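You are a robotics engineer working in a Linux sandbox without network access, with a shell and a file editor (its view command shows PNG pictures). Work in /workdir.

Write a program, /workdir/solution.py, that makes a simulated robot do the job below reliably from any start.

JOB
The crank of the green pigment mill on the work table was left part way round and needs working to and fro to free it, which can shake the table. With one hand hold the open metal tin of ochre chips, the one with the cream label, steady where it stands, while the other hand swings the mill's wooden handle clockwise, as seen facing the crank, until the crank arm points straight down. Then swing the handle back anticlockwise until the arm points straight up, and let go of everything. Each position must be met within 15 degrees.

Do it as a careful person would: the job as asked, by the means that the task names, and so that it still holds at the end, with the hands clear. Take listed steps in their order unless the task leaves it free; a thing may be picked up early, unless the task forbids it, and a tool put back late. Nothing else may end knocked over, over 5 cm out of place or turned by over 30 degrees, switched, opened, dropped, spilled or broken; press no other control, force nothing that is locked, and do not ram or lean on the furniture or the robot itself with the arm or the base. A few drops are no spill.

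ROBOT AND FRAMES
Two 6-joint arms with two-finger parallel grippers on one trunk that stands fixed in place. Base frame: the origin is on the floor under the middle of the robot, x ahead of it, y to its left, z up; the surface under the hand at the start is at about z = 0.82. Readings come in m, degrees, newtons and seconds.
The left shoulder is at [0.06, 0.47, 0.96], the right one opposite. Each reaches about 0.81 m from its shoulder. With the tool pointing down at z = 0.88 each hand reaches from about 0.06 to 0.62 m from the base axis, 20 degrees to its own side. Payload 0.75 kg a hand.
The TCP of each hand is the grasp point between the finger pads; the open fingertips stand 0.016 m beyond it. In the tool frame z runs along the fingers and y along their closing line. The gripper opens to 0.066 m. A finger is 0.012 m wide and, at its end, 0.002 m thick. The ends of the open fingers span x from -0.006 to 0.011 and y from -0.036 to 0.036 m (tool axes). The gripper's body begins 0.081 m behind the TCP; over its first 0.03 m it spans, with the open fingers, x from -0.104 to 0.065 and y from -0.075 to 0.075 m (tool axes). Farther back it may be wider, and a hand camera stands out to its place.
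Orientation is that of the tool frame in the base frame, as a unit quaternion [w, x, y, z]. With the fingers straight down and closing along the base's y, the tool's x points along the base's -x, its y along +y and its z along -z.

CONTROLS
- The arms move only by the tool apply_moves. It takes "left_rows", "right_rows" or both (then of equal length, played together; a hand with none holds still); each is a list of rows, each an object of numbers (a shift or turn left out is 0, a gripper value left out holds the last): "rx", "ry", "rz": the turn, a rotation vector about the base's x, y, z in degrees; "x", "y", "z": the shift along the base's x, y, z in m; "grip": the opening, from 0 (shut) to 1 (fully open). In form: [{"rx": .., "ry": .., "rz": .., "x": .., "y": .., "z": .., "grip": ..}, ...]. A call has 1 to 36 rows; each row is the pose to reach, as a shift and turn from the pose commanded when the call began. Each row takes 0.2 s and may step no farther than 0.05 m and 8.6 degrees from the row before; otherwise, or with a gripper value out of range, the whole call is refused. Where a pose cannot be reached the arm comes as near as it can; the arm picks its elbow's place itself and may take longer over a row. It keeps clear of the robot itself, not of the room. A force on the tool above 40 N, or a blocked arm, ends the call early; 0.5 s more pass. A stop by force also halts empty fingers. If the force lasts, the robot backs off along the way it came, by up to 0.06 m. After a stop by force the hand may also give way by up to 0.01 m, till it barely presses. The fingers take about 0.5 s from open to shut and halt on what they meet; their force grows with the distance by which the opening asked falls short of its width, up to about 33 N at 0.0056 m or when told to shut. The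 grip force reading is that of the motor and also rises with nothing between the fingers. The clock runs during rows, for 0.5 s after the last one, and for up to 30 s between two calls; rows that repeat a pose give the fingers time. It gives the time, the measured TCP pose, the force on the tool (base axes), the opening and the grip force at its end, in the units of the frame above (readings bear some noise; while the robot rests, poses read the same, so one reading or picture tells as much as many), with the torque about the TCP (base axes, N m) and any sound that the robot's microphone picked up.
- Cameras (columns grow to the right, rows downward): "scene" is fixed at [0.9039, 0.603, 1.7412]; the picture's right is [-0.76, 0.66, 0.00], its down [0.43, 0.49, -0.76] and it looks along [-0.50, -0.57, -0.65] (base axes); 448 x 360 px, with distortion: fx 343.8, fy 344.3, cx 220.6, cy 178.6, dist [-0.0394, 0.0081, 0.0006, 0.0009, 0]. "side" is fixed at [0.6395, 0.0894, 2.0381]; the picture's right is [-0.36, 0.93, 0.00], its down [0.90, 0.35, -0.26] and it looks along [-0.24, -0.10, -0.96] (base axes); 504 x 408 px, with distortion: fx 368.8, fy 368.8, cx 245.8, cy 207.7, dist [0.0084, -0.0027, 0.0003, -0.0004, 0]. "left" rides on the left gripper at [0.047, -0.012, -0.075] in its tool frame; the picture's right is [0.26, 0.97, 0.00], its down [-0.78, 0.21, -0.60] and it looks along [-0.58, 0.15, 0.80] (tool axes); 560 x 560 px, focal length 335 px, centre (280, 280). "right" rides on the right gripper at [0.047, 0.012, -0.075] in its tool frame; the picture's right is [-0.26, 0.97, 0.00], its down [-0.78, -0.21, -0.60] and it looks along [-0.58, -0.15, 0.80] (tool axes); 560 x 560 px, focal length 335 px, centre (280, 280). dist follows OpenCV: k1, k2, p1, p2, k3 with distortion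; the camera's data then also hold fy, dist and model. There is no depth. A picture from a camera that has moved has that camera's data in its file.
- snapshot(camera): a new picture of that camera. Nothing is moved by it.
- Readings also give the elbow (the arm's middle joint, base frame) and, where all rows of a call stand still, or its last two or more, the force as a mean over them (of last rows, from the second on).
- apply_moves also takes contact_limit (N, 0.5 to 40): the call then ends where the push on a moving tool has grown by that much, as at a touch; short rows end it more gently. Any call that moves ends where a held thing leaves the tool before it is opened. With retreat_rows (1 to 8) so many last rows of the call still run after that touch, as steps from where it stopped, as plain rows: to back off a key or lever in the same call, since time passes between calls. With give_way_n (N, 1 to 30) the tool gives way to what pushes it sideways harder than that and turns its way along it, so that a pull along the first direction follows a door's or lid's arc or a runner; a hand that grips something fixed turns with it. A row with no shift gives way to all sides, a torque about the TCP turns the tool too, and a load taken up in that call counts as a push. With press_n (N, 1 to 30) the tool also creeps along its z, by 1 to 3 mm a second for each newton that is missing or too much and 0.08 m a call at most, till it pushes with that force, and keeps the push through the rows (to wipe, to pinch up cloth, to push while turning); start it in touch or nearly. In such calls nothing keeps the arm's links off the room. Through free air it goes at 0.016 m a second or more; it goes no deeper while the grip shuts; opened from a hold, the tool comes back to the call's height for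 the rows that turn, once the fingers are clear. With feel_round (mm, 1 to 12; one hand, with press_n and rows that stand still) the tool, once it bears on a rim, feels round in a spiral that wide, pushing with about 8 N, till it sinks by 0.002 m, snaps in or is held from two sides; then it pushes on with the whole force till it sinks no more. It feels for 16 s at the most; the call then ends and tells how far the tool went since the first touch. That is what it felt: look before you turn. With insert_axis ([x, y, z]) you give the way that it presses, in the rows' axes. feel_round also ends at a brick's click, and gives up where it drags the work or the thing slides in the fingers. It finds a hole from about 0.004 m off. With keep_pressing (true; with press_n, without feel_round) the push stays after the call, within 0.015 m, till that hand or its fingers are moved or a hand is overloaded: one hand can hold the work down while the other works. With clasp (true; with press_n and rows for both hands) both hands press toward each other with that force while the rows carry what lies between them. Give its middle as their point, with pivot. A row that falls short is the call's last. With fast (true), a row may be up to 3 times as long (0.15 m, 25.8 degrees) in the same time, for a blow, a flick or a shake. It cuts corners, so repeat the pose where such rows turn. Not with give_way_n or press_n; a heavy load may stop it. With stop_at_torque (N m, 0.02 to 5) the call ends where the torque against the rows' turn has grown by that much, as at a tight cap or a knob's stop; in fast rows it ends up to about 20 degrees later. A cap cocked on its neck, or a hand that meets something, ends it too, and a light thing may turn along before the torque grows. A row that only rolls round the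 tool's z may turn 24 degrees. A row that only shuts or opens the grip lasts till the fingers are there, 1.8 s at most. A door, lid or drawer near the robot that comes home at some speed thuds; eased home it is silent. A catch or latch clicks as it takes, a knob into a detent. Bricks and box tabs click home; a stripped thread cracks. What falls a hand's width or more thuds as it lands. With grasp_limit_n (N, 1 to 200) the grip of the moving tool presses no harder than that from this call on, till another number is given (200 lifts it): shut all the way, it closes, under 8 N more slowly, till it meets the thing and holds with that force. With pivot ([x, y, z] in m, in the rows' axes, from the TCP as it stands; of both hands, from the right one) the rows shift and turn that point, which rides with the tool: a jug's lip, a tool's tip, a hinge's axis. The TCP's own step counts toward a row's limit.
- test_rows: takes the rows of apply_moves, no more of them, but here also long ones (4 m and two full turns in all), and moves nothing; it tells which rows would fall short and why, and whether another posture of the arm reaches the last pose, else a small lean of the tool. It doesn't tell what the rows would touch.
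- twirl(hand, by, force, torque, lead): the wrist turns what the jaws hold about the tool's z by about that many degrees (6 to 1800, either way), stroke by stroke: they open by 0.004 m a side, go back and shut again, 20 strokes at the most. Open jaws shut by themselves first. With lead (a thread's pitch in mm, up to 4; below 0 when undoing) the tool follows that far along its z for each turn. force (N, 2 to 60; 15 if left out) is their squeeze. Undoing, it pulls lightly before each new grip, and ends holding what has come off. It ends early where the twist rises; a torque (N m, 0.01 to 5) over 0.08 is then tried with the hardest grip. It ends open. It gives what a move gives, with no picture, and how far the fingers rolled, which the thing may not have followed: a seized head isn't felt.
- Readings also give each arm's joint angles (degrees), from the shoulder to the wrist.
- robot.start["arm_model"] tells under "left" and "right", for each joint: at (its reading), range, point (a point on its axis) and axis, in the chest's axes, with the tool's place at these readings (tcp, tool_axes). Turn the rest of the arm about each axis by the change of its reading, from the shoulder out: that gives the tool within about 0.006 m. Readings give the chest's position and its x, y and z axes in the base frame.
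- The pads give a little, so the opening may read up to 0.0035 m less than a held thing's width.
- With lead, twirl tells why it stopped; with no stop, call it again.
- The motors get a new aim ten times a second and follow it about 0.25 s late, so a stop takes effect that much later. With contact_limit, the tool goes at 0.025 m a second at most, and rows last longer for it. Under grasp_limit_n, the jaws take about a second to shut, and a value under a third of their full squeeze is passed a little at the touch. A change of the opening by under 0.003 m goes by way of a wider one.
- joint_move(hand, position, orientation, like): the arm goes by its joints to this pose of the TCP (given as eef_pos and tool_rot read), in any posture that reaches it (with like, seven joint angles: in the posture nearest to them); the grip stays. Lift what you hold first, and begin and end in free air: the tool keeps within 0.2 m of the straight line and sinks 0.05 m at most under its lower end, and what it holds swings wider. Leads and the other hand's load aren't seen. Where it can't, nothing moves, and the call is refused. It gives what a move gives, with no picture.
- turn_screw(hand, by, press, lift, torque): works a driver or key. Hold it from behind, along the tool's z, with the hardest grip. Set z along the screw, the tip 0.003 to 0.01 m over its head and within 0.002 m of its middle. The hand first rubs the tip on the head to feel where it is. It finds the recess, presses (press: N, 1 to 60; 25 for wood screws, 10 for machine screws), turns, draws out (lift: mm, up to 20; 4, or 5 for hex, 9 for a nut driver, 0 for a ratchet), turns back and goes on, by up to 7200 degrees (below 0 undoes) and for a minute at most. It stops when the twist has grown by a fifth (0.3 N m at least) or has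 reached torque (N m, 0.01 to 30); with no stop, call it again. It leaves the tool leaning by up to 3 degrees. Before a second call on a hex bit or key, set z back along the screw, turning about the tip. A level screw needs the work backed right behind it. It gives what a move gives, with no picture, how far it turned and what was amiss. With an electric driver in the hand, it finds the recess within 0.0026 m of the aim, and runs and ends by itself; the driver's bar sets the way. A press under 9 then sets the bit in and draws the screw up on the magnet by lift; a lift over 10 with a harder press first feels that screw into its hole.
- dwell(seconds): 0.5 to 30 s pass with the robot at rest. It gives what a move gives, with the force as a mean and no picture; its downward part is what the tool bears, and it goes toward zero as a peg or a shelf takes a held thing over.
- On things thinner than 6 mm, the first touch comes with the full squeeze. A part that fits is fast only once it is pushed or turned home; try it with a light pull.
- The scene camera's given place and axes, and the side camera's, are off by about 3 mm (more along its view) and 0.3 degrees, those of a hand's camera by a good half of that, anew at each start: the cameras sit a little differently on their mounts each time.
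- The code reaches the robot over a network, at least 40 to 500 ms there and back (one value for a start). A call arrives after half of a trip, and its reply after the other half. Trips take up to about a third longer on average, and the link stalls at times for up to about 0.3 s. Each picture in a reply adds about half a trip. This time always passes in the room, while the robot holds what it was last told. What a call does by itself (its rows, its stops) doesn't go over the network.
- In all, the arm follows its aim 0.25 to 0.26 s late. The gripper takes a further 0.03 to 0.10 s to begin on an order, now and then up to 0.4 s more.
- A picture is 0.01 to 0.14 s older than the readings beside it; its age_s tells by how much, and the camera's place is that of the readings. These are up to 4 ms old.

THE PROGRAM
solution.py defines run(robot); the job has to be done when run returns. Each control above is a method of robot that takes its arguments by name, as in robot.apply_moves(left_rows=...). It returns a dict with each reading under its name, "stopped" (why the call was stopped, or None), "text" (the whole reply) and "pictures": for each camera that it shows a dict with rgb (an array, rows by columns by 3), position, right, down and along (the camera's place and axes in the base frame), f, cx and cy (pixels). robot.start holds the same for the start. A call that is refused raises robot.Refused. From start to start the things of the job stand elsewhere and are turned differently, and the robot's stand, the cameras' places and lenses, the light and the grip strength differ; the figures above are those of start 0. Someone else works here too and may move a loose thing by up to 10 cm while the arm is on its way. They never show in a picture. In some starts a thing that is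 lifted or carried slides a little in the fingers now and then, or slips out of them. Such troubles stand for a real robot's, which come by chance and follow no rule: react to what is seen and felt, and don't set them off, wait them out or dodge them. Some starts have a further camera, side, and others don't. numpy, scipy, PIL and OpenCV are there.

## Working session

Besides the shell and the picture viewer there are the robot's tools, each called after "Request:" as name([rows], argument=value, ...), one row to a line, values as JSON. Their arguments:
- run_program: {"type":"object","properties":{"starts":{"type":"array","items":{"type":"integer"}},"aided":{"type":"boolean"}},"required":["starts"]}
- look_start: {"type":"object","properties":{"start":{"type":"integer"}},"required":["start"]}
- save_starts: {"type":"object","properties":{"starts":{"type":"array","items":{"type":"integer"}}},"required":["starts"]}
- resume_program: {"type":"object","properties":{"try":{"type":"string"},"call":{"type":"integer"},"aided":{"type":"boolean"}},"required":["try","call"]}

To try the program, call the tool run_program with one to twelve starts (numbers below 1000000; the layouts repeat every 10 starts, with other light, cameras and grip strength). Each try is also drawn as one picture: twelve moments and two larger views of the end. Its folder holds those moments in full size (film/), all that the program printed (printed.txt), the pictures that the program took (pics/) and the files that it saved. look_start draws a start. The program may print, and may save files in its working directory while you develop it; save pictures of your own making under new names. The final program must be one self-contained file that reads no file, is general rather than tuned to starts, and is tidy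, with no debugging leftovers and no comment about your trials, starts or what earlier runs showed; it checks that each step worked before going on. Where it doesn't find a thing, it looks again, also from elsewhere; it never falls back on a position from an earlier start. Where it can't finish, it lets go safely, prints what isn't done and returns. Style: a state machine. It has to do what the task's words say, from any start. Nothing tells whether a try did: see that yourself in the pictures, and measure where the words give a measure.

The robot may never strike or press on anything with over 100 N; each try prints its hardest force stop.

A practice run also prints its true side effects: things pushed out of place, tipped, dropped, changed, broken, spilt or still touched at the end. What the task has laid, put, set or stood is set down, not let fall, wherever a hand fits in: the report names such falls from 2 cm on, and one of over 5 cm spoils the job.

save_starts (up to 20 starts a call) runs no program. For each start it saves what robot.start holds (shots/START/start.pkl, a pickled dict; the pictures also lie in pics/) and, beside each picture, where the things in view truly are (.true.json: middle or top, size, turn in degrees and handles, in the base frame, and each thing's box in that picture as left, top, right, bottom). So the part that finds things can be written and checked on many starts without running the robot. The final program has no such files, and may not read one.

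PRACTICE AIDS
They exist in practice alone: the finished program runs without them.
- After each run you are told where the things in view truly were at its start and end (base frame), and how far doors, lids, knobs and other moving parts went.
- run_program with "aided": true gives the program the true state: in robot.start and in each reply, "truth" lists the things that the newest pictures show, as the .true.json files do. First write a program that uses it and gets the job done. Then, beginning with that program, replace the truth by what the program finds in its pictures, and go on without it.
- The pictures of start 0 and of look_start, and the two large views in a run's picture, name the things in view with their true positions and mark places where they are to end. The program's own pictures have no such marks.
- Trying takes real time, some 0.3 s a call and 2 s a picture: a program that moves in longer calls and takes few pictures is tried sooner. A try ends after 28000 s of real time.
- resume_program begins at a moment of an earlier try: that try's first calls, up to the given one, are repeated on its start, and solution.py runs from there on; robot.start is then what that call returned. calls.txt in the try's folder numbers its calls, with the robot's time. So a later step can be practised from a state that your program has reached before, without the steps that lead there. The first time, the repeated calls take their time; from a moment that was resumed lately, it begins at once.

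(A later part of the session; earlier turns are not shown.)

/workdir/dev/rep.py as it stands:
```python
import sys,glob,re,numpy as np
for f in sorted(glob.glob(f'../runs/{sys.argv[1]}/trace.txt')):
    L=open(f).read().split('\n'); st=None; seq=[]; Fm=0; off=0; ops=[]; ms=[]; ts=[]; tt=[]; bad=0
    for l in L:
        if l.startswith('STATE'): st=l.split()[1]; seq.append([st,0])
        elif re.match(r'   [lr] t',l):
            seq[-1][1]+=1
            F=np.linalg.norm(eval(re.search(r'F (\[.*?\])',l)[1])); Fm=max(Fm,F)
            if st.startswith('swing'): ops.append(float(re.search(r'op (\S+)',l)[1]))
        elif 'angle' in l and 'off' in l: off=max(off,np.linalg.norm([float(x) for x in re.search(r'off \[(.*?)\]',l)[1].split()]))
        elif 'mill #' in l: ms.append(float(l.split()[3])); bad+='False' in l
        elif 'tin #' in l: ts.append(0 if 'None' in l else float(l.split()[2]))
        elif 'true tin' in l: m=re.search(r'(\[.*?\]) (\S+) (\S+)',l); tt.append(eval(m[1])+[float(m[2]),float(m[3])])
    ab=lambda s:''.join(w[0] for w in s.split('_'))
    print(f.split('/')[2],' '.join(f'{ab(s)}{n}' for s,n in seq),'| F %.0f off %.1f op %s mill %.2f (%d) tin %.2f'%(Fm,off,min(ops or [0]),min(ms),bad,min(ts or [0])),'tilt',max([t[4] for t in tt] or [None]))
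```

Request:
run_program(starts=[119,109,6,103,107,4], aided=true)

```text
start 119: the program ran to its end; ended at 112 s after 82 calls; force stops 0; side effects: none; picture: runs/013_start119/film.png
truly, at the start (base frame, m): ochre tin middle [0.368, 0.271, 0.862], turned -91.0 degrees; mill crank middle [0.776, -0.25, 1.032], turned to 45.0 degrees (shut 0.0, open 360.0)
truly, at the end (base frame, m): ochre tin middle [0.368, 0.272, 0.862], turned -90.0 degrees; mill crank middle [0.776, -0.212, 1.049], turned to 2.3 degrees (shut 0.0, open 360.0); mortar middle [0.65, -0.096, 0.865], turned -90.0 degrees; pestle middle [0.61, -0.276, 0.839], turned -78.0 degrees; kitchen scale tare button middle [0.576, 0.134, 0.839], slid to -0.0 (shut 0.0, open 0.002); kitchen scale middle [0.665, 0.184, 0.829], turned -93.0 degrees; teaspoon middle [0.66, 0.039, 0.827], turned 2.0 degrees
truly, parts that move: mill crank turns from 0 (shut) to 360 (open) degrees: 45 at the start, 2.3 to 177.2 on the way, 2.3 at the end; kitchen scale tare button slides from 0 (shut) to 2 (open) mm: -0 at the start, -0 to -0 on the way, -0 at the end; paper drawer slides from 0 (shut) to 360 (open) mm: 0 at the start, 0 to 0 on the way, 0 at the end
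swing_up: the crank does not follow
Done.

start 109: the program ran to its end; ended at 96 s after 62 calls; force stops 0; side effects: none; picture: runs/013_start109/film.png
truly, at the start (base frame, m): ochre tin middle [0.368, 0.271, 0.862], turned -91.0 degrees; mill crank middle [0.776, -0.25, 1.032], turned to 45.0 degrees (shut 0.0, open 360.0)
truly, at the end (base frame, m): ochre tin middle [0.367, 0.271, 0.862], turned -92.0 degrees; mill crank middle [0.776, -0.209, 1.049], turned to -1.0 degrees (shut 0.0, open 360.0); mortar middle [0.65, -0.096, 0.865], turned -90.0 degrees; pestle middle [0.61, -0.276, 0.839], turned -78.0 degrees; kitchen scale tare button middle [0.576, 0.134, 0.839], slid to -0.0 (shut 0.0, open 0.002); kitchen scale middle [0.665, 0.184, 0.829], turned -93.0 degrees; teaspoon middle [0.66, 0.039, 0.827], turned 2.0 degrees
truly, parts that move: mill crank turns from 0 (shut) to 360 (open) degrees: 45 at the start, -1 to 181 on the way, -1 at the end; kitchen scale tare button slides from 0 (shut) to 2 (open) mm: -0 at the start, -0 to -0 on the way, -0 at the end; paper drawer slides from 0 (shut) to 360 (open) mm: 0 at the start, 0 to 0 on the way, 0 at the end
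Done.

start 6: the program ran to its end; ended at 86 s after 60 calls; force stops 1, the hardest at 40 N; side effects: none; picture: runs/013_start6/film.png
truly, at the start (base frame, m): ochre tin middle [0.397, 0.154, 0.862], turned 173.0 degrees; mill crank middle [0.776, -0.25, 1.032], turned to 45.0 degrees (shut 0.0, open 360.0); pestle middle [0.516, -0.23, 0.839], turned -78.0 degrees; mortar middle [0.556, -0.05, 0.865], turned -90.0 degrees
truly, at the end (base frame, m): ochre tin middle [0.397, 0.151, 0.862], turned 169.0 degrees; mill crank middle [0.776, -0.211, 1.049], turned to 0.8 degrees (shut 0.0, open 360.0); kitchen scale tare button middle [0.482, 0.18, 0.839], slid to -0.0 (shut 0.0, open 0.002); pestle middle [0.516, -0.23, 0.839], turned -78.0 degrees; mortar middle [0.556, -0.05, 0.865], turned -90.0 degrees; kitchen scale middle [0.571, 0.23, 0.829], turned -93.0 degrees; teaspoon middle [0.566, 0.085, 0.827], turned 2.0 degrees
truly, parts that move: mill crank turns from 0 (shut) to 360 (open) degrees: 45 at the start, 0.8 to 175.2 on the way, 0.8 at the end; kitchen scale tare button slides from 0 (shut) to 2 (open) mm: -0 at the start, -0 to -0 on the way, -0 at the end; paper drawer slides from 0 (shut) to 360 (open) mm: 0 at the start, 0 to 0 on the way, 0 at the end
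Done.

start 103: the program ran to its end; ended at 74 s after 58 calls; force stops 0; side effects: none; picture: runs/013_start103/film.png
truly, at the start (base frame, m): ochre tin middle [0.342, 0.292, 0.862], turned 70.0 degrees; mill crank middle [0.726, -0.2, 1.032], turned to 45.0 degrees (shut 0.0, open 360.0); kitchen scale tare button middle [0.526, 0.324, 0.839], slid to -0.0 (shut 0.0, open 0.002)
truly, at the end (base frame, m): ochre tin middle [0.34, 0.289, 0.862], turned 69.0 degrees; mill crank middle [0.726, -0.159, 1.049], turned to -0.9 degrees (shut 0.0, open 360.0); pestle middle [0.56, -0.086, 0.839], turned -78.0 degrees; kitchen scale tare button middle [0.526, 0.324, 0.839], slid to -0.0 (shut 0.0, open 0.002); mortar middle [0.6, 0.094, 0.865], turned -90.0 degrees; kitchen scale middle [0.615, 0.374, 0.829], turned -93.0 degrees; teaspoon middle [0.61, 0.229, 0.827], turned 2.0 degrees
truly, parts that move: mill crank turns from 0 (shut) to 360 (open) degrees: 45 at the start, -0.9 to 179.5 on the way, -0.9 at the end; kitchen scale tare button slides from 0 (shut) to 2 (open) mm: -0 at the start, -0 to -0 on the way, -0 at the end
Done.

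start 107: the program ran to its end; ended at 78 s after 60 calls; force stops 0; side effects: none; picture: runs/013_start107/film.png
truly, at the start (base frame, m): ochre tin middle [0.328, 0.161, 0.862], turned -152.0 degrees; mill crank middle [0.726, -0.3, 1.032], turned to 45.0 degrees (shut 0.0, open 360.0); pestle middle [0.523, -0.28, 0.839], turned -78.0 degrees; pigment jar middle [0.56, 0.563, 0.843], turned 85.0 degrees; mortar middle [0.563, -0.1, 0.865], turned -90.0 degrees
truly, at the end (base frame, m): ochre tin middle [0.33, 0.164, 0.862], turned -150.0 degrees; mill crank middle [0.726, -0.259, 1.049], turned to -0.6 degrees (shut 0.0, open 360.0); kitchen scale tare button middle [0.489, 0.13, 0.839], slid to -0.0 (shut 0.0, open 0.002); pestle middle [0.523, -0.28, 0.839], turned -78.0 degrees; mortar middle [0.563, -0.1, 0.865], turned -90.0 degrees; kitchen scale middle [0.578, 0.18, 0.829], turned -93.0 degrees; teaspoon middle [0.573, 0.035, 0.827], turned 2.0 degrees
truly, parts that move: mill crank turns from 0 (shut) to 360 (open) degrees: 45 at the start, -0.6 to 180.4 on the way, -0.6 at the end; kitchen scale tare button slides from 0 (shut) to 2 (open) mm: -0 at the start, -0 to -0 on the way, -0 at the end
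Done.

start 4: the program ran to its end; ended at 85 s after 58 calls; force stops 0; side effects: none; picture: runs/013_start4/film.png
truly, at the start (base frame, m): ochre tin middle [0.285, 0.183, 0.862], turned 98.0 degrees; mill crank middle [0.726, -0.4, 1.032], turned to 45.0 degrees (shut 0.0, open 360.0); pestle middle [0.507, -0.38, 0.839], turned -78.0 degrees; mortar middle [0.547, -0.2, 0.865], turned -90.0 degrees; pigment jar middle [0.56, 0.463, 0.843], turned 85.0 degrees; pigment jar middle [0.551, 0.548, 0.843], turned -35.0 degrees; pigment jar middle [0.594, 0.51, 0.843], turned -70.0 degrees
truly, at the end (base frame, m): ochre tin middle [0.286, 0.186, 0.862], turned 100.0 degrees; mill crank middle [0.726, -0.358, 1.049], turned to -1.6 degrees (shut 0.0, open 360.0); pestle middle [0.507, -0.38, 0.839], turned -78.0 degrees; mortar middle [0.547, -0.2, 0.865], turned -90.0 degrees; kitchen scale tare button middle [0.473, 0.03, 0.839], slid to -0.0 (shut 0.0, open 0.002); kitchen scale middle [0.562, 0.08, 0.829], turned -93.0 degrees; teaspoon middle [0.557, -0.065, 0.827], turned 2.0 degrees
truly, parts that move: mill crank turns from 0 (shut) to 360 (open) degrees: 45 at the start, -1.6 to 178.6 on the way, -1.6 at the end; kitchen scale tare button slides from 0 (shut) to 2 (open) mm: -0 at the start, -0 to -0 on the way, -0 at the end; paper drawer slides from 0 (shut) to 360 (open) mm: 0 at the start, 0 to 0 on the way, 0 at the end
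Done.
```

```bash
cd /workdir/dev; python rep.py '013*'; cat > sw.sh <<'E'
grep -vE "true|miss|tin #" ../runs/$1/trace.txt | sed -n '/STATE grip_handle/,/STATE inspect/p' | sed 's/M \[/M[/; s/  */ /g' | awk '/^ aim/{printf "  || %s",$0; next}{printf "\n%s",$0}' | cut -c1-210
E
for s in 119 109 6 4; do bash sw.sh 013_start$s; done
```

```text
013_start103 fm1 cg1 ss5 ft1 hot3 pt2 luwh3 gh2 sd6 su8 ic3 f4 | F 31 off 4.2 op 0.0226 mill 0.70 (0) tin 0.77 tilt 0.0
013_start107 fm1 cg1 ss6 ft1 hot3 pt2 luwh3 gh2 sd6 su8 ic3 f4 | F 28 off 4.2 op 0.0226 mill 0.70 (1) tin 0.77 tilt 2.0
013_start109 fm1 cg1 ss5 ft1 hot3 pt3 luwh2 gh3 sd7 su9 ic3 f4 | F 36 off 7.9 op 0.0211 mill 0.74 (0) tin 0.80 tilt 1.0
013_start119 fm1 cg1 ss5 ft1 hot3 pt3 luwh3 gh3 sd7 su5 ic3 luwh3 gh3 su6 ic3 f4 | F 33 off 10.5 op 0.0171 mill 0.62 (2) tin 0.78 tilt 2.0
013_start4 fm1 cg1 ss5 ft1 hot3 pt2 luwh3 gh2 sd6 su8 ic3 f4 | F 21 off 3.6 op 0.0223 mill 0.71 (0) tin 0.74 tilt 3.0
013_start6 fm1 cg1 ss5 ft1 hot4 pt2 luwh2 gh2 sd6 su10 ic3 f4 | F 33 off 9.4 op 0.0183 mill 0.70 (0) tin 0.73 tilt 0.0

STATE grip_handle Grasp(slant=17, depth=-0.1, lead=18)
 r t 45.8 p [0.7277, -0.23, 1.0615] F [-23.7, -12.4, 1.1] M[-0.09, -0.28, -0.21] op 0.0661 0.0 q [ 30 49 0 59 -122 50 6] 
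 mill #17 True 0.66 [0.8 0.5 0.5 0.8 0.7 0.7 0. ] [ 829. -185. 1004.] [-4. -3. 2.5 45.1]
 r t 47.7 p [0.7315, -0.24, 1.0611] F [6.7, 3.1, 4.0] M[-0.09, 0.16, 0.36] op 0.0661 0.0 q [ 29 49 0 59 -123 50 6] 
 mill #18 True 0.68 [0.7 0.6 0.5 0.8 0.8 0.7 0. ] [ 829. -184. 1003.] [-3.9 -3. 2.6 44.8]
 r t 50.5 p [0.7317, -0.2416, 1.059] F [-2.8, -1.5, 1.9] M[-0.02, 0.01, 0.23] op 0.0213 20.8 q [ 29 49 0 59 -123 50 6] 
STATE swing_down  ||  aim 44.8 angle 45.0 off [ 3.6 -0.5 1. ] [46.2]
 r t 52.2 p [0.7337, -0.2618, 1.0282] F [4.4, 6.8, 1.6] M[-0.01, -0.38, -0.28] op 0.0213 21.5 q [ 28 49 0 61 -116 49 26]   ||  aim 68.8 angle 70.5 off [ 2.7 -0.9 0.7] [71.3]
 r t 53.9 p [0.7351, -0.2672, 0.9926] F [7.3, 6.0, 1.1] M[-0.16, -0.12, -0.27] op 0.021 21.1 q [ 28 49 0 63 -109 45 45]   ||  aim 92.8 angle 95.5 off [ 2.2 -1.5 0.2] [96.1]
 r t 55.6 p [0.7354, -0.2617, 0.9651] F [1.2, 2.0, 2.7] M[-0.33, -0.21, -0.27] op 0.0203 20.9 q [ 27 49 0 64 -104 39 64]   ||  aim 116.8 angle 114.5 off [ 1.9 -2.7 -1.3] [114.4]
 r t 57.4 p [0.735, -0.2445, 0.9382] F [-4.2, -2.1, 2.7] M[-0.36, -0.21, -0.3] op 0.0199 21.0 q [ 27 50 0 64 -101 32 85]   ||  aim 140.8 angle 136.0 off [ 1.9 -2.9 -3.3] [135.3]
 r t 59.1 p [0.7339, -0.2206, 0.92] F [-13.5, -9.3, 5.9] M[-0.09, -0.02, -0.32] op 0.0196 21.1 q [ 27 51 0 64 -104 26 111]   ||  aim 164.8 angle 156.0 off [ 2.1 -2.5 -5.6] [154.5]
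 r t 60.6 p [0.7328, -0.1968, 0.9126] F [-16.6, -10.1, 6.2] M[-0.04, -0.09, -0.15] op 0.0196 20.6 q [ 28 52 0 63 -109 22 132]   ||  aim 181.6 angle 172.0 off [ 2.5 -0.7 -6.7] [171.0]
 r t 61.8 p [0.7323, -0.1874, 0.9116] F [-12.6, -9.3, 4.6] M[-0.11, -0.04, -0.26] op 0.0196 20.9 q [ 28 52 0 63 -113 20 143]   ||  aim 189.6 angle 178.0 off [ 2.7 0.2 -7. ] [177.0]
STATE swing_up  ||  aim 189.6 angle 178.0 off [ 2.7 0.2 -7. ] [177.0]
 r t 64.3 p [0.7328, -0.2063, 0.912] F [16.2, 7.1, 0.1] M[0.07, 0.19, 0.38] op 0.0189 21.4 q [ 28 52 0 63 -104 25 113]   ||  aim 165.6 angle 166.0 off [ 1.9 -1.7 -9. ] [165.7]
 r t 66.0 p [0.7336, -0.231, 0.9211] F [21.7, 9.8, 0.1] M[0.06, 0.2, 0.48] op 0.0182 20.3 q [ 28 52 0 63 -101 32 87]   ||  aim 141.6 angle 149.5 off [ 1.3 -4.7 -8.8] [149.5]
 r t 67.8 p [0.734, -0.2517, 0.9371] F [22.4, 12.9, -0.6] M[0.34, 0.31, 0.32] op 0.0178 20.8 q [ 28 51 0 64 -103 38 66]   ||  aim 117.6 angle 133.5 off [ 0.8 -7.6 -6.9] [133.9]
 r t 69.6 p [0.7343, -0.2669, 0.9585] F [-22.1, -5.8, -2.3] M[0.27, 0.09, 0.33] op 0.0171 20.8 q [ 28 51 0 63 -107 44 45]   ||  aim 93.6 angle 117.0 off [ 0.8 -9.4 -4.7] [119.0]
 r t 71.3 p [0.7366, -0.2739, 0.9866] F [-27.7, -12.5, -3.1] M[0.22, 0.2, 0.37] op 0.0178 20.7 q [ 27 51 0 62 -113 49 26]   ||  aim 69.6 angle 99.0 off [ 3.5 -8.8 -0.9] [102.2]
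STATE inspect_crank
STATE grip_handle Grasp(slant=17, depth=-0.1, lead=18)
 r t 84.9 p [0.7326, -0.2587, 0.9852] F [-22.1, -11.0, 3.0] M[-0.09, -0.21, -0.27] op 0.0661 0.0 q [ 28 48 0 65 -110 42 56] 
 mill #25 False 0.62 [0.6 0.6 0.5 0.7 0.6 0.8 0.6] [ 828. -181. 998.] [ -4.1 -2.6 2.6 101.9]
 mill #25 True 0.62 [0.6 0.6 0.5 0.7 0.6 0.8 0.6] [ 828. -181. 998.] [ -4.1 -2.6 2.6 102. ]
 r t 87.5 p [0.7339, -0.2631, 0.9843] F [-21.4, -11.5, 3.1] M[0.02, 0.1, 0.38] op 0.0661 0.1 q [ 28 48 0 64 -108 42 53] 
 mill #26 False 0.62 [0.6 0.6 0.6 0.7 0.6 0.8 0.6] [ 828. -181. 998.] [ -4.1 -2.5 2.5 101.8]
 mill #26 True 0.62 [0.6 0.6 0.6 0.8 0.6 0.8 0.6] [ 828. -181. 998.] [ -4.1 -2.5 2.5 101.8]
 r t 91.0 p [0.7342, -0.264, 0.9841] F [-14.0, -5.3, 2.1] M[-0.19, -0.25, -0.25] op 0.022 21.4 q [ 27 48 0 64 -108 42 53] 
STATE swing_up  ||  aim 101.8 angle 101.0 off [2.5 0.7 0.2] [102.2]
 r t 92.7 p [0.7336, -0.2662, 1.0057] F [-20.2, -9.7, -0.3] M[0.31, 0.21, 0.17] op 0.0213 21.3 q [ 28 48 0 63 -113 47 34]   ||  aim 77.8 angle 86.0 off [ 2.7 -0.5 0.5] [87.5]
 r t 94.4 p [0.7329, -0.2566, 1.0396] F [-29.7, -14.9, -0.2] M[0.13, 0.35, 0.1] op 0.021 20.9 q [ 28 48 0 61 -119 50 13]   ||  aim 53.8 angle 61.5 off [ 4.3 -1.1 1.2] [63.3]
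 r t 96.1 p [0.7309, -0.2355, 1.0661] F [-20.6, -14.9, 0.7] M[0.19, 0.1, -0.03] op 0.0206 20.9 q [ 29 49 0 60 -127 50 -5]   ||  aim 29.8 angle 38.5 off [ 5.1 -1.4 2.7] [40.5]
 r t 97.8 p [0.7289, -0.2094, 1.0808] F [-16.0, -15.9, 1.7] M[0.25, -0.33, -0.23] op 0.0206 21.2 q [ 30 49 0 58 -135 48 -23]   ||  aim 5.8 angle 18.5 off [ 5.8 -0.6 3.9] [20.2]
 r t 99.2 p [0.7276, -0.1908, 1.0845] F [-12.3, -12.4, 2.5] M[0.28, -0.24, -0.31] op 0.0203 21.2 q [ 30 50 0 57 -139 47 -33]   ||  aim -7.1 angle 6.0 off [6.1 0.4 3.9] [7.2]
 r t 100.3 p [0.7271, -0.1839, 1.0852] F [-14.5, -13.6, 3.7] M[0.25, -0.29, -0.32] op 0.0203 21.2 q [ 30 50 0 57 -141 46 -38]   ||  aim -13.1 angle 1.0 off [6.2 0.1 4.2] [2.7]
STATE inspect_crank

STATE grip_handle Grasp(slant=17, depth=-0.1, lead=18)
 r t 49.0 p [0.7386, -0.2306, 1.0611] F [-25.5, -13.5, 1.0] M[-0.07, -0.24, -0.21] op 0.0659 0.1 q [ 30 51 0 54 -121 49 4] 
 mill #16 True 0.75 [0.8 0.7 0.7 0.9 0.7 0.8 0. ] [ 837. -180. 1003.] [-3.8 -2.8 2.3 44.8]
 r t 51.2 p [0.7397, -0.2329, 1.0573] F [-16.6, -8.4, 2.3] M[0.04, 0.23, 0.3] op 0.0659 0.0 q [ 30 52 0 54 -121 49 3] 
 mill #17 True 0.75 [0.8 0.7 0.7 0.9 0.7 0.8 0. ] [ 837. -179. 1004.] [-4. -2.8 2.3 45.1]
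 r t 54.3 p [0.7399, -0.2346, 1.0568] F [-17.3, -12.0, 3.3] M[-0.07, 0.4, 0.4] op 0.0227 20.7 q [ 30 52 0 54 -121 50 3] 
STATE swing_down  ||  aim 45.1 angle 45.5 off [ 3.6 1.9 -1.9] [45.2]
 r t 56.2 p [0.7425, -0.2546, 1.0256] F [14.4, 9.8, 0.8] M[0.23, -0.12, -0.42] op 0.023 20.5 q [ 29 52 0 56 -113 49 22]   ||  aim 69.1 angle 73.0 off [ 3.3 3.2 -1.3] [73.3]
 r t 58.0 p [0.7437, -0.2587, 0.9888] F [17.8, 11.6, 0.5] M[0.02, -0.24, -0.33] op 0.0227 20.8 q [ 28 52 0 58 -106 44 42]   ||  aim 93.1 angle 101.0 off [2.6 3.1 0.4] [101.0]
 r t 59.9 p [0.744, -0.2505, 0.9616] F [8.7, 4.9, 0.9] M[-0.3, -0.35, -0.35] op 0.0227 21.0 q [ 28 52 0 59 -101 39 60]   ||  aim 117.1 angle 122.5 off [2.5 1.7 1.3] [122.5]
 r t 61.8 p [0.7438, -0.2344, 0.9406] F [3.9, 2.1, 3.3] M[-0.33, -0.15, -0.36] op 0.0227 21.6 q [ 27 52 0 59 -97 32 80]   ||  aim 141.1 angle 141.5 off [2.7 1.1 0.6] [142.4]
 r t 63.6 p [0.7425, -0.2107, 0.9259] F [-9.5, -6.4, 6.0] M[-0.22, -0.09, -0.14] op 0.0227 20.9 q [ 27 53 0 59 -98 25 104]   ||  aim 165.1 angle 162.0 off [2.7 0.3 0.4] [163.4]
 r t 65.0 p [0.7419, -0.1963, 0.9216] F [-18.2, -11.2, 6.6] M[-0.24, -0.35, 0.02] op 0.0227 20.7 q [ 28 53 0 59 -101 22 119]   ||  aim 177.7 angle 172.5 off [ 3. 0.5 -0. ] [174.4]
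 r t 66.2 p [0.7415, -0.1874, 0.9209] F [-10.1, -7.9, 7.2] M[-0.2, -0.15, -0.17] op 0.0227 20.8 q [ 28 54 0 59 -105 20 130]   ||  aim 185.2 angle 179.0 off [3.2 0.4 0.3] [180.8]
STATE swing_up  ||  aim 185.2 angle 179.0 off [3.2 0.4 0.3] [180.8]
 r t 68.9 p [0.7419, -0.2072, 0.9228] F [23.9, 11.5, 0.6] M[0.11, 0.0, 0.32] op 0.0227 21.1 q [ 28 53 0 59 -98 26 102]   ||  aim 161.2 angle 165.0 off [ 2.3 -0.2 -1.3] [166.1]
 r t 70.8 p [0.7429, -0.2294, 0.9332] F [14.1, 9.4, 0.2] M[0.41, 0.19, 0.36] op 0.0227 21.1 q [ 28 53 0 59 -98 32 78]   ||  aim 137.2 angle 148.0 off [ 2.1 -1.1 -1.2] [147.8]
 r t 72.7 p [0.7429, -0.2477, 0.9502] F [10.1, 7.2, -0.3] M[0.43, 0.22, 0.3] op 0.0227 21.3 q [ 28 53 0 59 -101 39 58]   ||  aim 113.2 angle 130.0 off [ 1.5 -1.3 -1.4] [130.0]
 r t 74.5 p [0.743, -0.2602, 0.9739] F [-5.9, 0.4, -0.4] M[0.21, 0.38, 0.2] op 0.0221 21.6 q [ 28 53 0 58 -106 45 38]   ||  aim 89.2 angle 111.5 off [ 1.6 -1.7 -0.3] [111.3]
 r t 76.4 p [0.7444, -0.2641, 1.0066] F [-33.0, -14.5, -0.9] M[0.33, 0.31, 0.02] op 0.0221 21.0 q [ 28 53 0 56 -112 49 18]   ||  aim 65.2 angle 88.0 off [ 4. -1.8 0.1] [87.9]
 r t 78.3 p [0.7443, -0.2533, 1.0404] F [-24.6, -15.3, 0.0] M[0.17, 0.32, 0.11] op 0.0219 21.3 q [ 28 53 0 55 -121 51 0]   ||  aim 41.2 angle 63.5 off [ 6. -1.1 1.5] [62.8]
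 r t 80.3 p [0.7417, -0.2262, 1.0702] F [-18.1, -15.2, -0.1] M[0.06, -0.14, -0.36] op 0.0216 21.0 q [ 29 53 0 53 -130 50 -18]   ||  aim 17.2 angle 35.0 off [ 6.7 -1.4 2.6] [34.4]
 r t 82.1 p [0.7393, -0.1934, 1.0828] F [-14.4, -16.1, 4.1] M[0.07, -0.22, -0.24] op 0.0213 21.1 q [ 30 53 0 52 -138 46 -35]   ||  aim -6.8 angle 11.0 off [7.1 0. 3.5] [9.6]
 r t 83.6 p [0.7382, -0.1795, 1.0834] F [-10.8, -15.2, 6.3] M[0.2, -0.27, -0.17] op 0.0211 20.7 q [ 30 54 0 51 -142 45 -43]   ||  aim -17.8 angle 1.5 off [7.1 0.6 3.2] [0.1]
STATE inspect_crank

STATE grip_handle Grasp(slant=21, depth=-0.097, lead=18)
 r t 44.5 p [0.7376, -0.2668, 1.0463] F [-24.5, -12.3, 0.4] M[-0.09, -0.19, -0.21] op 0.0661 0.1 q [ 28 51 0 56 -116 53 5] 
 mill #16 True 0.73 [0.8 0.7 0.6 0.9 0.7 0.8 0. ] [ 832. -210. 991.] [ 0.7 0.2 0.5 45. ]
 r t 47.1 p [0.7381, -0.2665, 1.0458] F [-4.5, -1.5, 3.6] M[0.24, 0.46, 0.14] op 0.022 33.1 q [ 28 51 0 56 -116 53 5] 
STATE swing_down  ||  aim 45.0 angle 44.5 off [ 2.2 1.1 -1.4] [45.4]
 r t 48.8 p [0.7387, -0.2848, 1.016] F [7.5, 9.9, 0.9] M[-0.02, -0.36, -0.3] op 0.022 32.6 q [ 28 51 0 57 -106 52 22]   ||  aim 69.0 angle 70.5 off [ 2.3 3. -0.9] [70.4]
 r t 50.5 p [0.7383, -0.289, 0.9704] F [13.6, 9.5, -0.2] M[-0.18, -0.2, -0.21] op 0.0212 33.2 q [ 27 51 0 59 -97 47 39]   ||  aim 93.0 angle 104.5 off [1.5 1.7 0.4] [103.7]
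 r t 52.2 p [0.7379, -0.2764, 0.9421] F [26.9, 15.2, 0.3] M[-0.3, -0.14, -0.26] op 0.0209 33.4 q [ 26 50 0 61 -90 39 56]   ||  aim 117.0 angle 127.0 off [1.2 1.1 0.4] [125.8]
 r t 54.0 p [0.7373, -0.2583, 0.9232] F [-12.4, -2.5, 2.4] M[-0.4, -0.06, -0.12] op 0.0203 32.7 q [ 26 50 0 61 -82 32 72]   ||  aim 141.0 angle 146.0 off [ 0.7 -0. -0.1] [143.5]
 r t 55.8 p [0.7371, -0.2304, 0.9099] F [-17.0, -6.5, 4.8] M[-0.21, -0.11, -0.1] op 0.02 33.2 q [ 26 51 0 61 -81 23 94]   ||  aim 164.8 angle 168.0 off [ 0.8 -0.5 -1.3] [164.1]
 r t 57.1 p [0.737, -0.2147, 0.9071] F [-7.6, -1.3, 4.3] M[-0.01, 0.07, -0.23] op 0.0197 33.2 q [ 26 51 0 61 -83 18 108]   ||  aim 176.8 angle 179.0 off [ 0.9 -0.2 -2.2] [175.0]
STATE swing_up  ||  aim 176.8 angle 179.0 off [ 0.9 -0.2 -2.2] [175.0]
 r t 59.5 p [0.7368, -0.2403, 0.9108] F [5.7, 5.0, 0.4] M[0.26, -0.03, 0.39] op 0.0194 32.7 q [ 26 51 0 61 -81 26 84]   ||  aim 152.8 angle 161.0 off [ 0.4 -0.8 -3. ] [157.8]
 r t 61.2 p [0.7368, -0.2669, 0.9256] F [-7.1, -1.2, -1.1] M[0.38, 0.02, 0.26] op 0.0191 32.7 q [ 26 51 0 61 -85 35 65]   ||  aim 128.8 angle 140.0 off [ 0.1 -1.9 -2.8] [137.7]
 r t 62.9 p [0.7372, -0.2873, 0.9516] F [-25.8, -9.6, -0.2] M[0.4, -0.02, 0.24] op 0.0191 33.1 q [ 26 51 0 60 -91 43 47]   ||  aim 104.8 angle 117.5 off [ 0.4 -2.9 -1.3] [115.8]
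 r t 64.6 p [0.7379, -0.2966, 0.9835] F [-30.5, -13.2, -0.2] M[0.37, 0.2, 0.28] op 0.0191 33.2 q [ 27 51 0 59 -100 49 31]   ||  aim 80.8 angle 94.5 off [ 1.2 -3.8 -0.3] [93.8]
 r t 65.9 p [0.7377, -0.2967, 0.9966] F [7.4, 5.4, 1.7] M[-0.37, 0.01, -0.17] op 0.0188 33.4 q [ 27 51 0 58 -103 51 24]   ||  aim 80.8 angle 85.5 off [ 1.1 -4.1 0.2] [85.1]  ||  aim 85.5 angle 85.5 off [ 1.1 -4
 r t 67.6 p [0.7379, -0.2895, 1.0268] F [-30.2, -13.5, 0.0] M[0.19, 0.02, 0.34] op 0.0188 33.1 q [ 27 51 0 58 -112 54 9]   ||  aim 61.5 angle 64.5 off [ 1.6 -5.1 2.2] [64.8]
 r t 69.3 p [0.738, -0.2695, 1.055] F [2.5, -1.3, 1.7] M[0.34, -0.01, -0.17] op 0.0186 32.6 q [ 27 51 0 58 -124 54 -6]   ||  aim 37.5 angle 42.0 off [ 2.1 -4.5 5.4] [42.3]
 r t 71.0 p [0.7383, -0.2431, 1.0722] F [-19.3, -11.8, 1.2] M[0.38, -0.11, -0.42] op 0.0183 32.8 q [ 28 51 0 58 -135 52 -22]   ||  aim 13.5 angle 21.5 off [ 2.9 -3. 7.7] [22.2]
 r t 72.8 p [0.7381, -0.2241, 1.0779] F [-6.9, -7.5, 1.9] M[0.33, -0.2, -0.41] op 0.0183 32.9 q [ 28 51 0 58 -142 50 -31]   ||  aim -1.5 angle 9.0 off [ 2.9 -1.2 8.9] [9.3]
 r t 74.0 p [0.738, -0.2111, 1.0788] F [0.0, -4.9, 4.4] M[0.39, -0.3, -0.33] op 0.0183 32.8 q [ 28 51 0 58 -146 48 -37]   ||  aim -10.5 angle 0.5 off [ 3. -0.2 8.8] [1.0]
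STATE inspect_crank

STATE grip_handle Grasp(slant=27, depth=-0.09, lead=0)
 r t 47.3 p [0.6984, -0.4185, 1.0511] F [-18.5, -4.9, 3.1] M[-0.04, -0.35, -0.18] op 0.066 0.1 q [ 14 39 0 87 -143 65 16] 
 mill #16 True 0.71 [0.6 0.7 0.6 0.9 0.6 0.8 0.6] [ 790. -367. 996.] [-1.7 -1.1 -2. 45. ]
 r t 50.6 p [0.6993, -0.4195, 1.051] F [-20.1, -5.6, 3.0] M[-0.2, -0.16, 0.25] op 0.0226 32.9 q [ 14 39 0 86 -143 65 16] 
STATE swing_down  ||  aim 45.0 angle 46.0 off [ 1.9 0.4 -0.1] [44.8]
 r t 52.3 p [0.6997, -0.4383, 1.0218] F [-9.8, -2.9, 1.0] M[0.1, -0.23, -0.25] op 0.0226 33.3 q [ 15 39 0 86 -131 61 31]   ||  aim 69.0 angle 71.5 off [1.4 0.6 0.1] [70.4]
 r t 54.0 p [0.7003, -0.4432, 0.9834] F [-12.5, -0.4, 0.3] M[0.07, -0.37, -0.2] op 0.0226 33.5 q [ 15 39 0 85 -119 53 45]   ||  aim 93.0 angle 100.0 off [0.3 0.2 0. ] [99.1]
 r t 55.9 p [0.7013, -0.4314, 0.9516] F [1.0, 4.4, -0.6] M[-0.22, -0.19, -0.13] op 0.0226 33.2 q [ 15 39 0 85 -110 44 58]   ||  aim 117.0 angle 125.5 off [-0.4 -0. -0.1] [124.3]
 r t 57.5 p [0.7019, -0.4091, 0.9286] F [-1.2, 5.0, -0.7] M[-0.32, -0.34, -0.42] op 0.0226 33.2 q [ 15 38 0 85 -102 33 73]   ||  aim 141.0 angle 149.5 off [-1.3 -0.7 -1.2] [148.2]
 r t 59.2 p [0.7033, -0.3833, 0.9174] F [-0.3, 6.7, 1.7] M[-0.21, -0.02, -0.19] op 0.0226 32.8 q [ 14 37 0 85 -98 23 88]   ||  aim 162.3 angle 170.0 off [-0.9 -0.5 -2.8] [169.1]
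 r t 60.7 p [0.7039, -0.3707, 0.9159] F [-1.7, 4.5, 1.4] M[-0.25, -0.02, -0.14] op 0.0226 33.0 q [ 14 37 0 85 -98 18 96]   ||  aim 172.3 angle 179.0 off [-0.7 -0. -3.2] [178.4]
STATE swing_up  ||  aim 172.3 angle 179.0 off [-0.7 -0. -3.2] [178.4]
 r t 62.9 p [0.7022, -0.402, 0.9244] F [-9.0, -1.3, 0.7] M[-0.06, -0.03, 0.29] op 0.0226 32.8 q [ 14 37 0 85 -99 29 77]   ||  aim 148.3 angle 155.5 off [-1.3 -0.7 -1.7] [154.4]
 r t 64.5 p [0.7015, -0.4272, 0.9447] F [-6.4, 0.5, 0.7] M[0.22, 0.46, 0.47] op 0.0226 32.5 q [ 15 38 0 85 -106 40 62]   ||  aim 124.3 angle 131.5 off [-0.6 -0.6 -0.6] [130.5]
 r t 66.3 p [0.7009, -0.4416, 0.9742] F [-11.4, -0.4, 1.4] M[0.23, 0.4, 0.22] op 0.0226 33.5 q [ 15 38 0 85 -115 50 48]   ||  aim 100.3 angle 107.0 off [ 0.5 -0.1 0.1] [106.2]
 r t 68.0 p [0.7006, -0.4432, 1.0074] F [-4.9, 0.6, 0.2] M[0.15, 0.38, 0.2] op 0.0226 33.2 q [ 15 39 0 86 -126 58 34]   ||  aim 76.3 angle 82.5 off [ 1.7 -0.3 0.3] [81.9]
 r t 69.7 p [0.7006, -0.4312, 1.0383] F [-3.9, 0.5, 0.0] M[0.21, 0.57, 0.08] op 0.0226 33.0 q [ 14 39 0 86 -138 63 20]   ||  aim 52.3 angle 58.5 off [ 2.8 -0.4 0.7] [57.5]
 r t 71.4 p [0.7007, -0.4068, 1.0625] F [-8.7, -0.6, 0.7] M[-0.06, 0.61, 0.06] op 0.0226 33.5 q [ 14 39 0 86 -150 66 4]   ||  aim 28.3 angle 33.5 off [ 3.5 -0.4 0.6] [32.6]
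 r t 73.0 p [0.701, -0.3762, 1.0742] F [-3.0, -0.2, -0.1] M[0.08, -0.34, -0.34] op 0.0224 32.3 q [ 13 39 0 87 -164 67 -10]   ||  aim 4.9 angle 9.5 off [ 3.6 -0.4 0.4] [8.8]
 r t 74.1 p [0.7013, -0.3623, 1.0749] F [-4.8, -1.2, -1.1] M[-0.1, -0.42, -0.15] op 0.0223 33.7 q [ 12 39 0 87 -170 66 -16]   ||  aim -4.6 angle -0.5 off [ 3.6 -0.1 -0. ] [-1.5]
STATE inspect_crank
```

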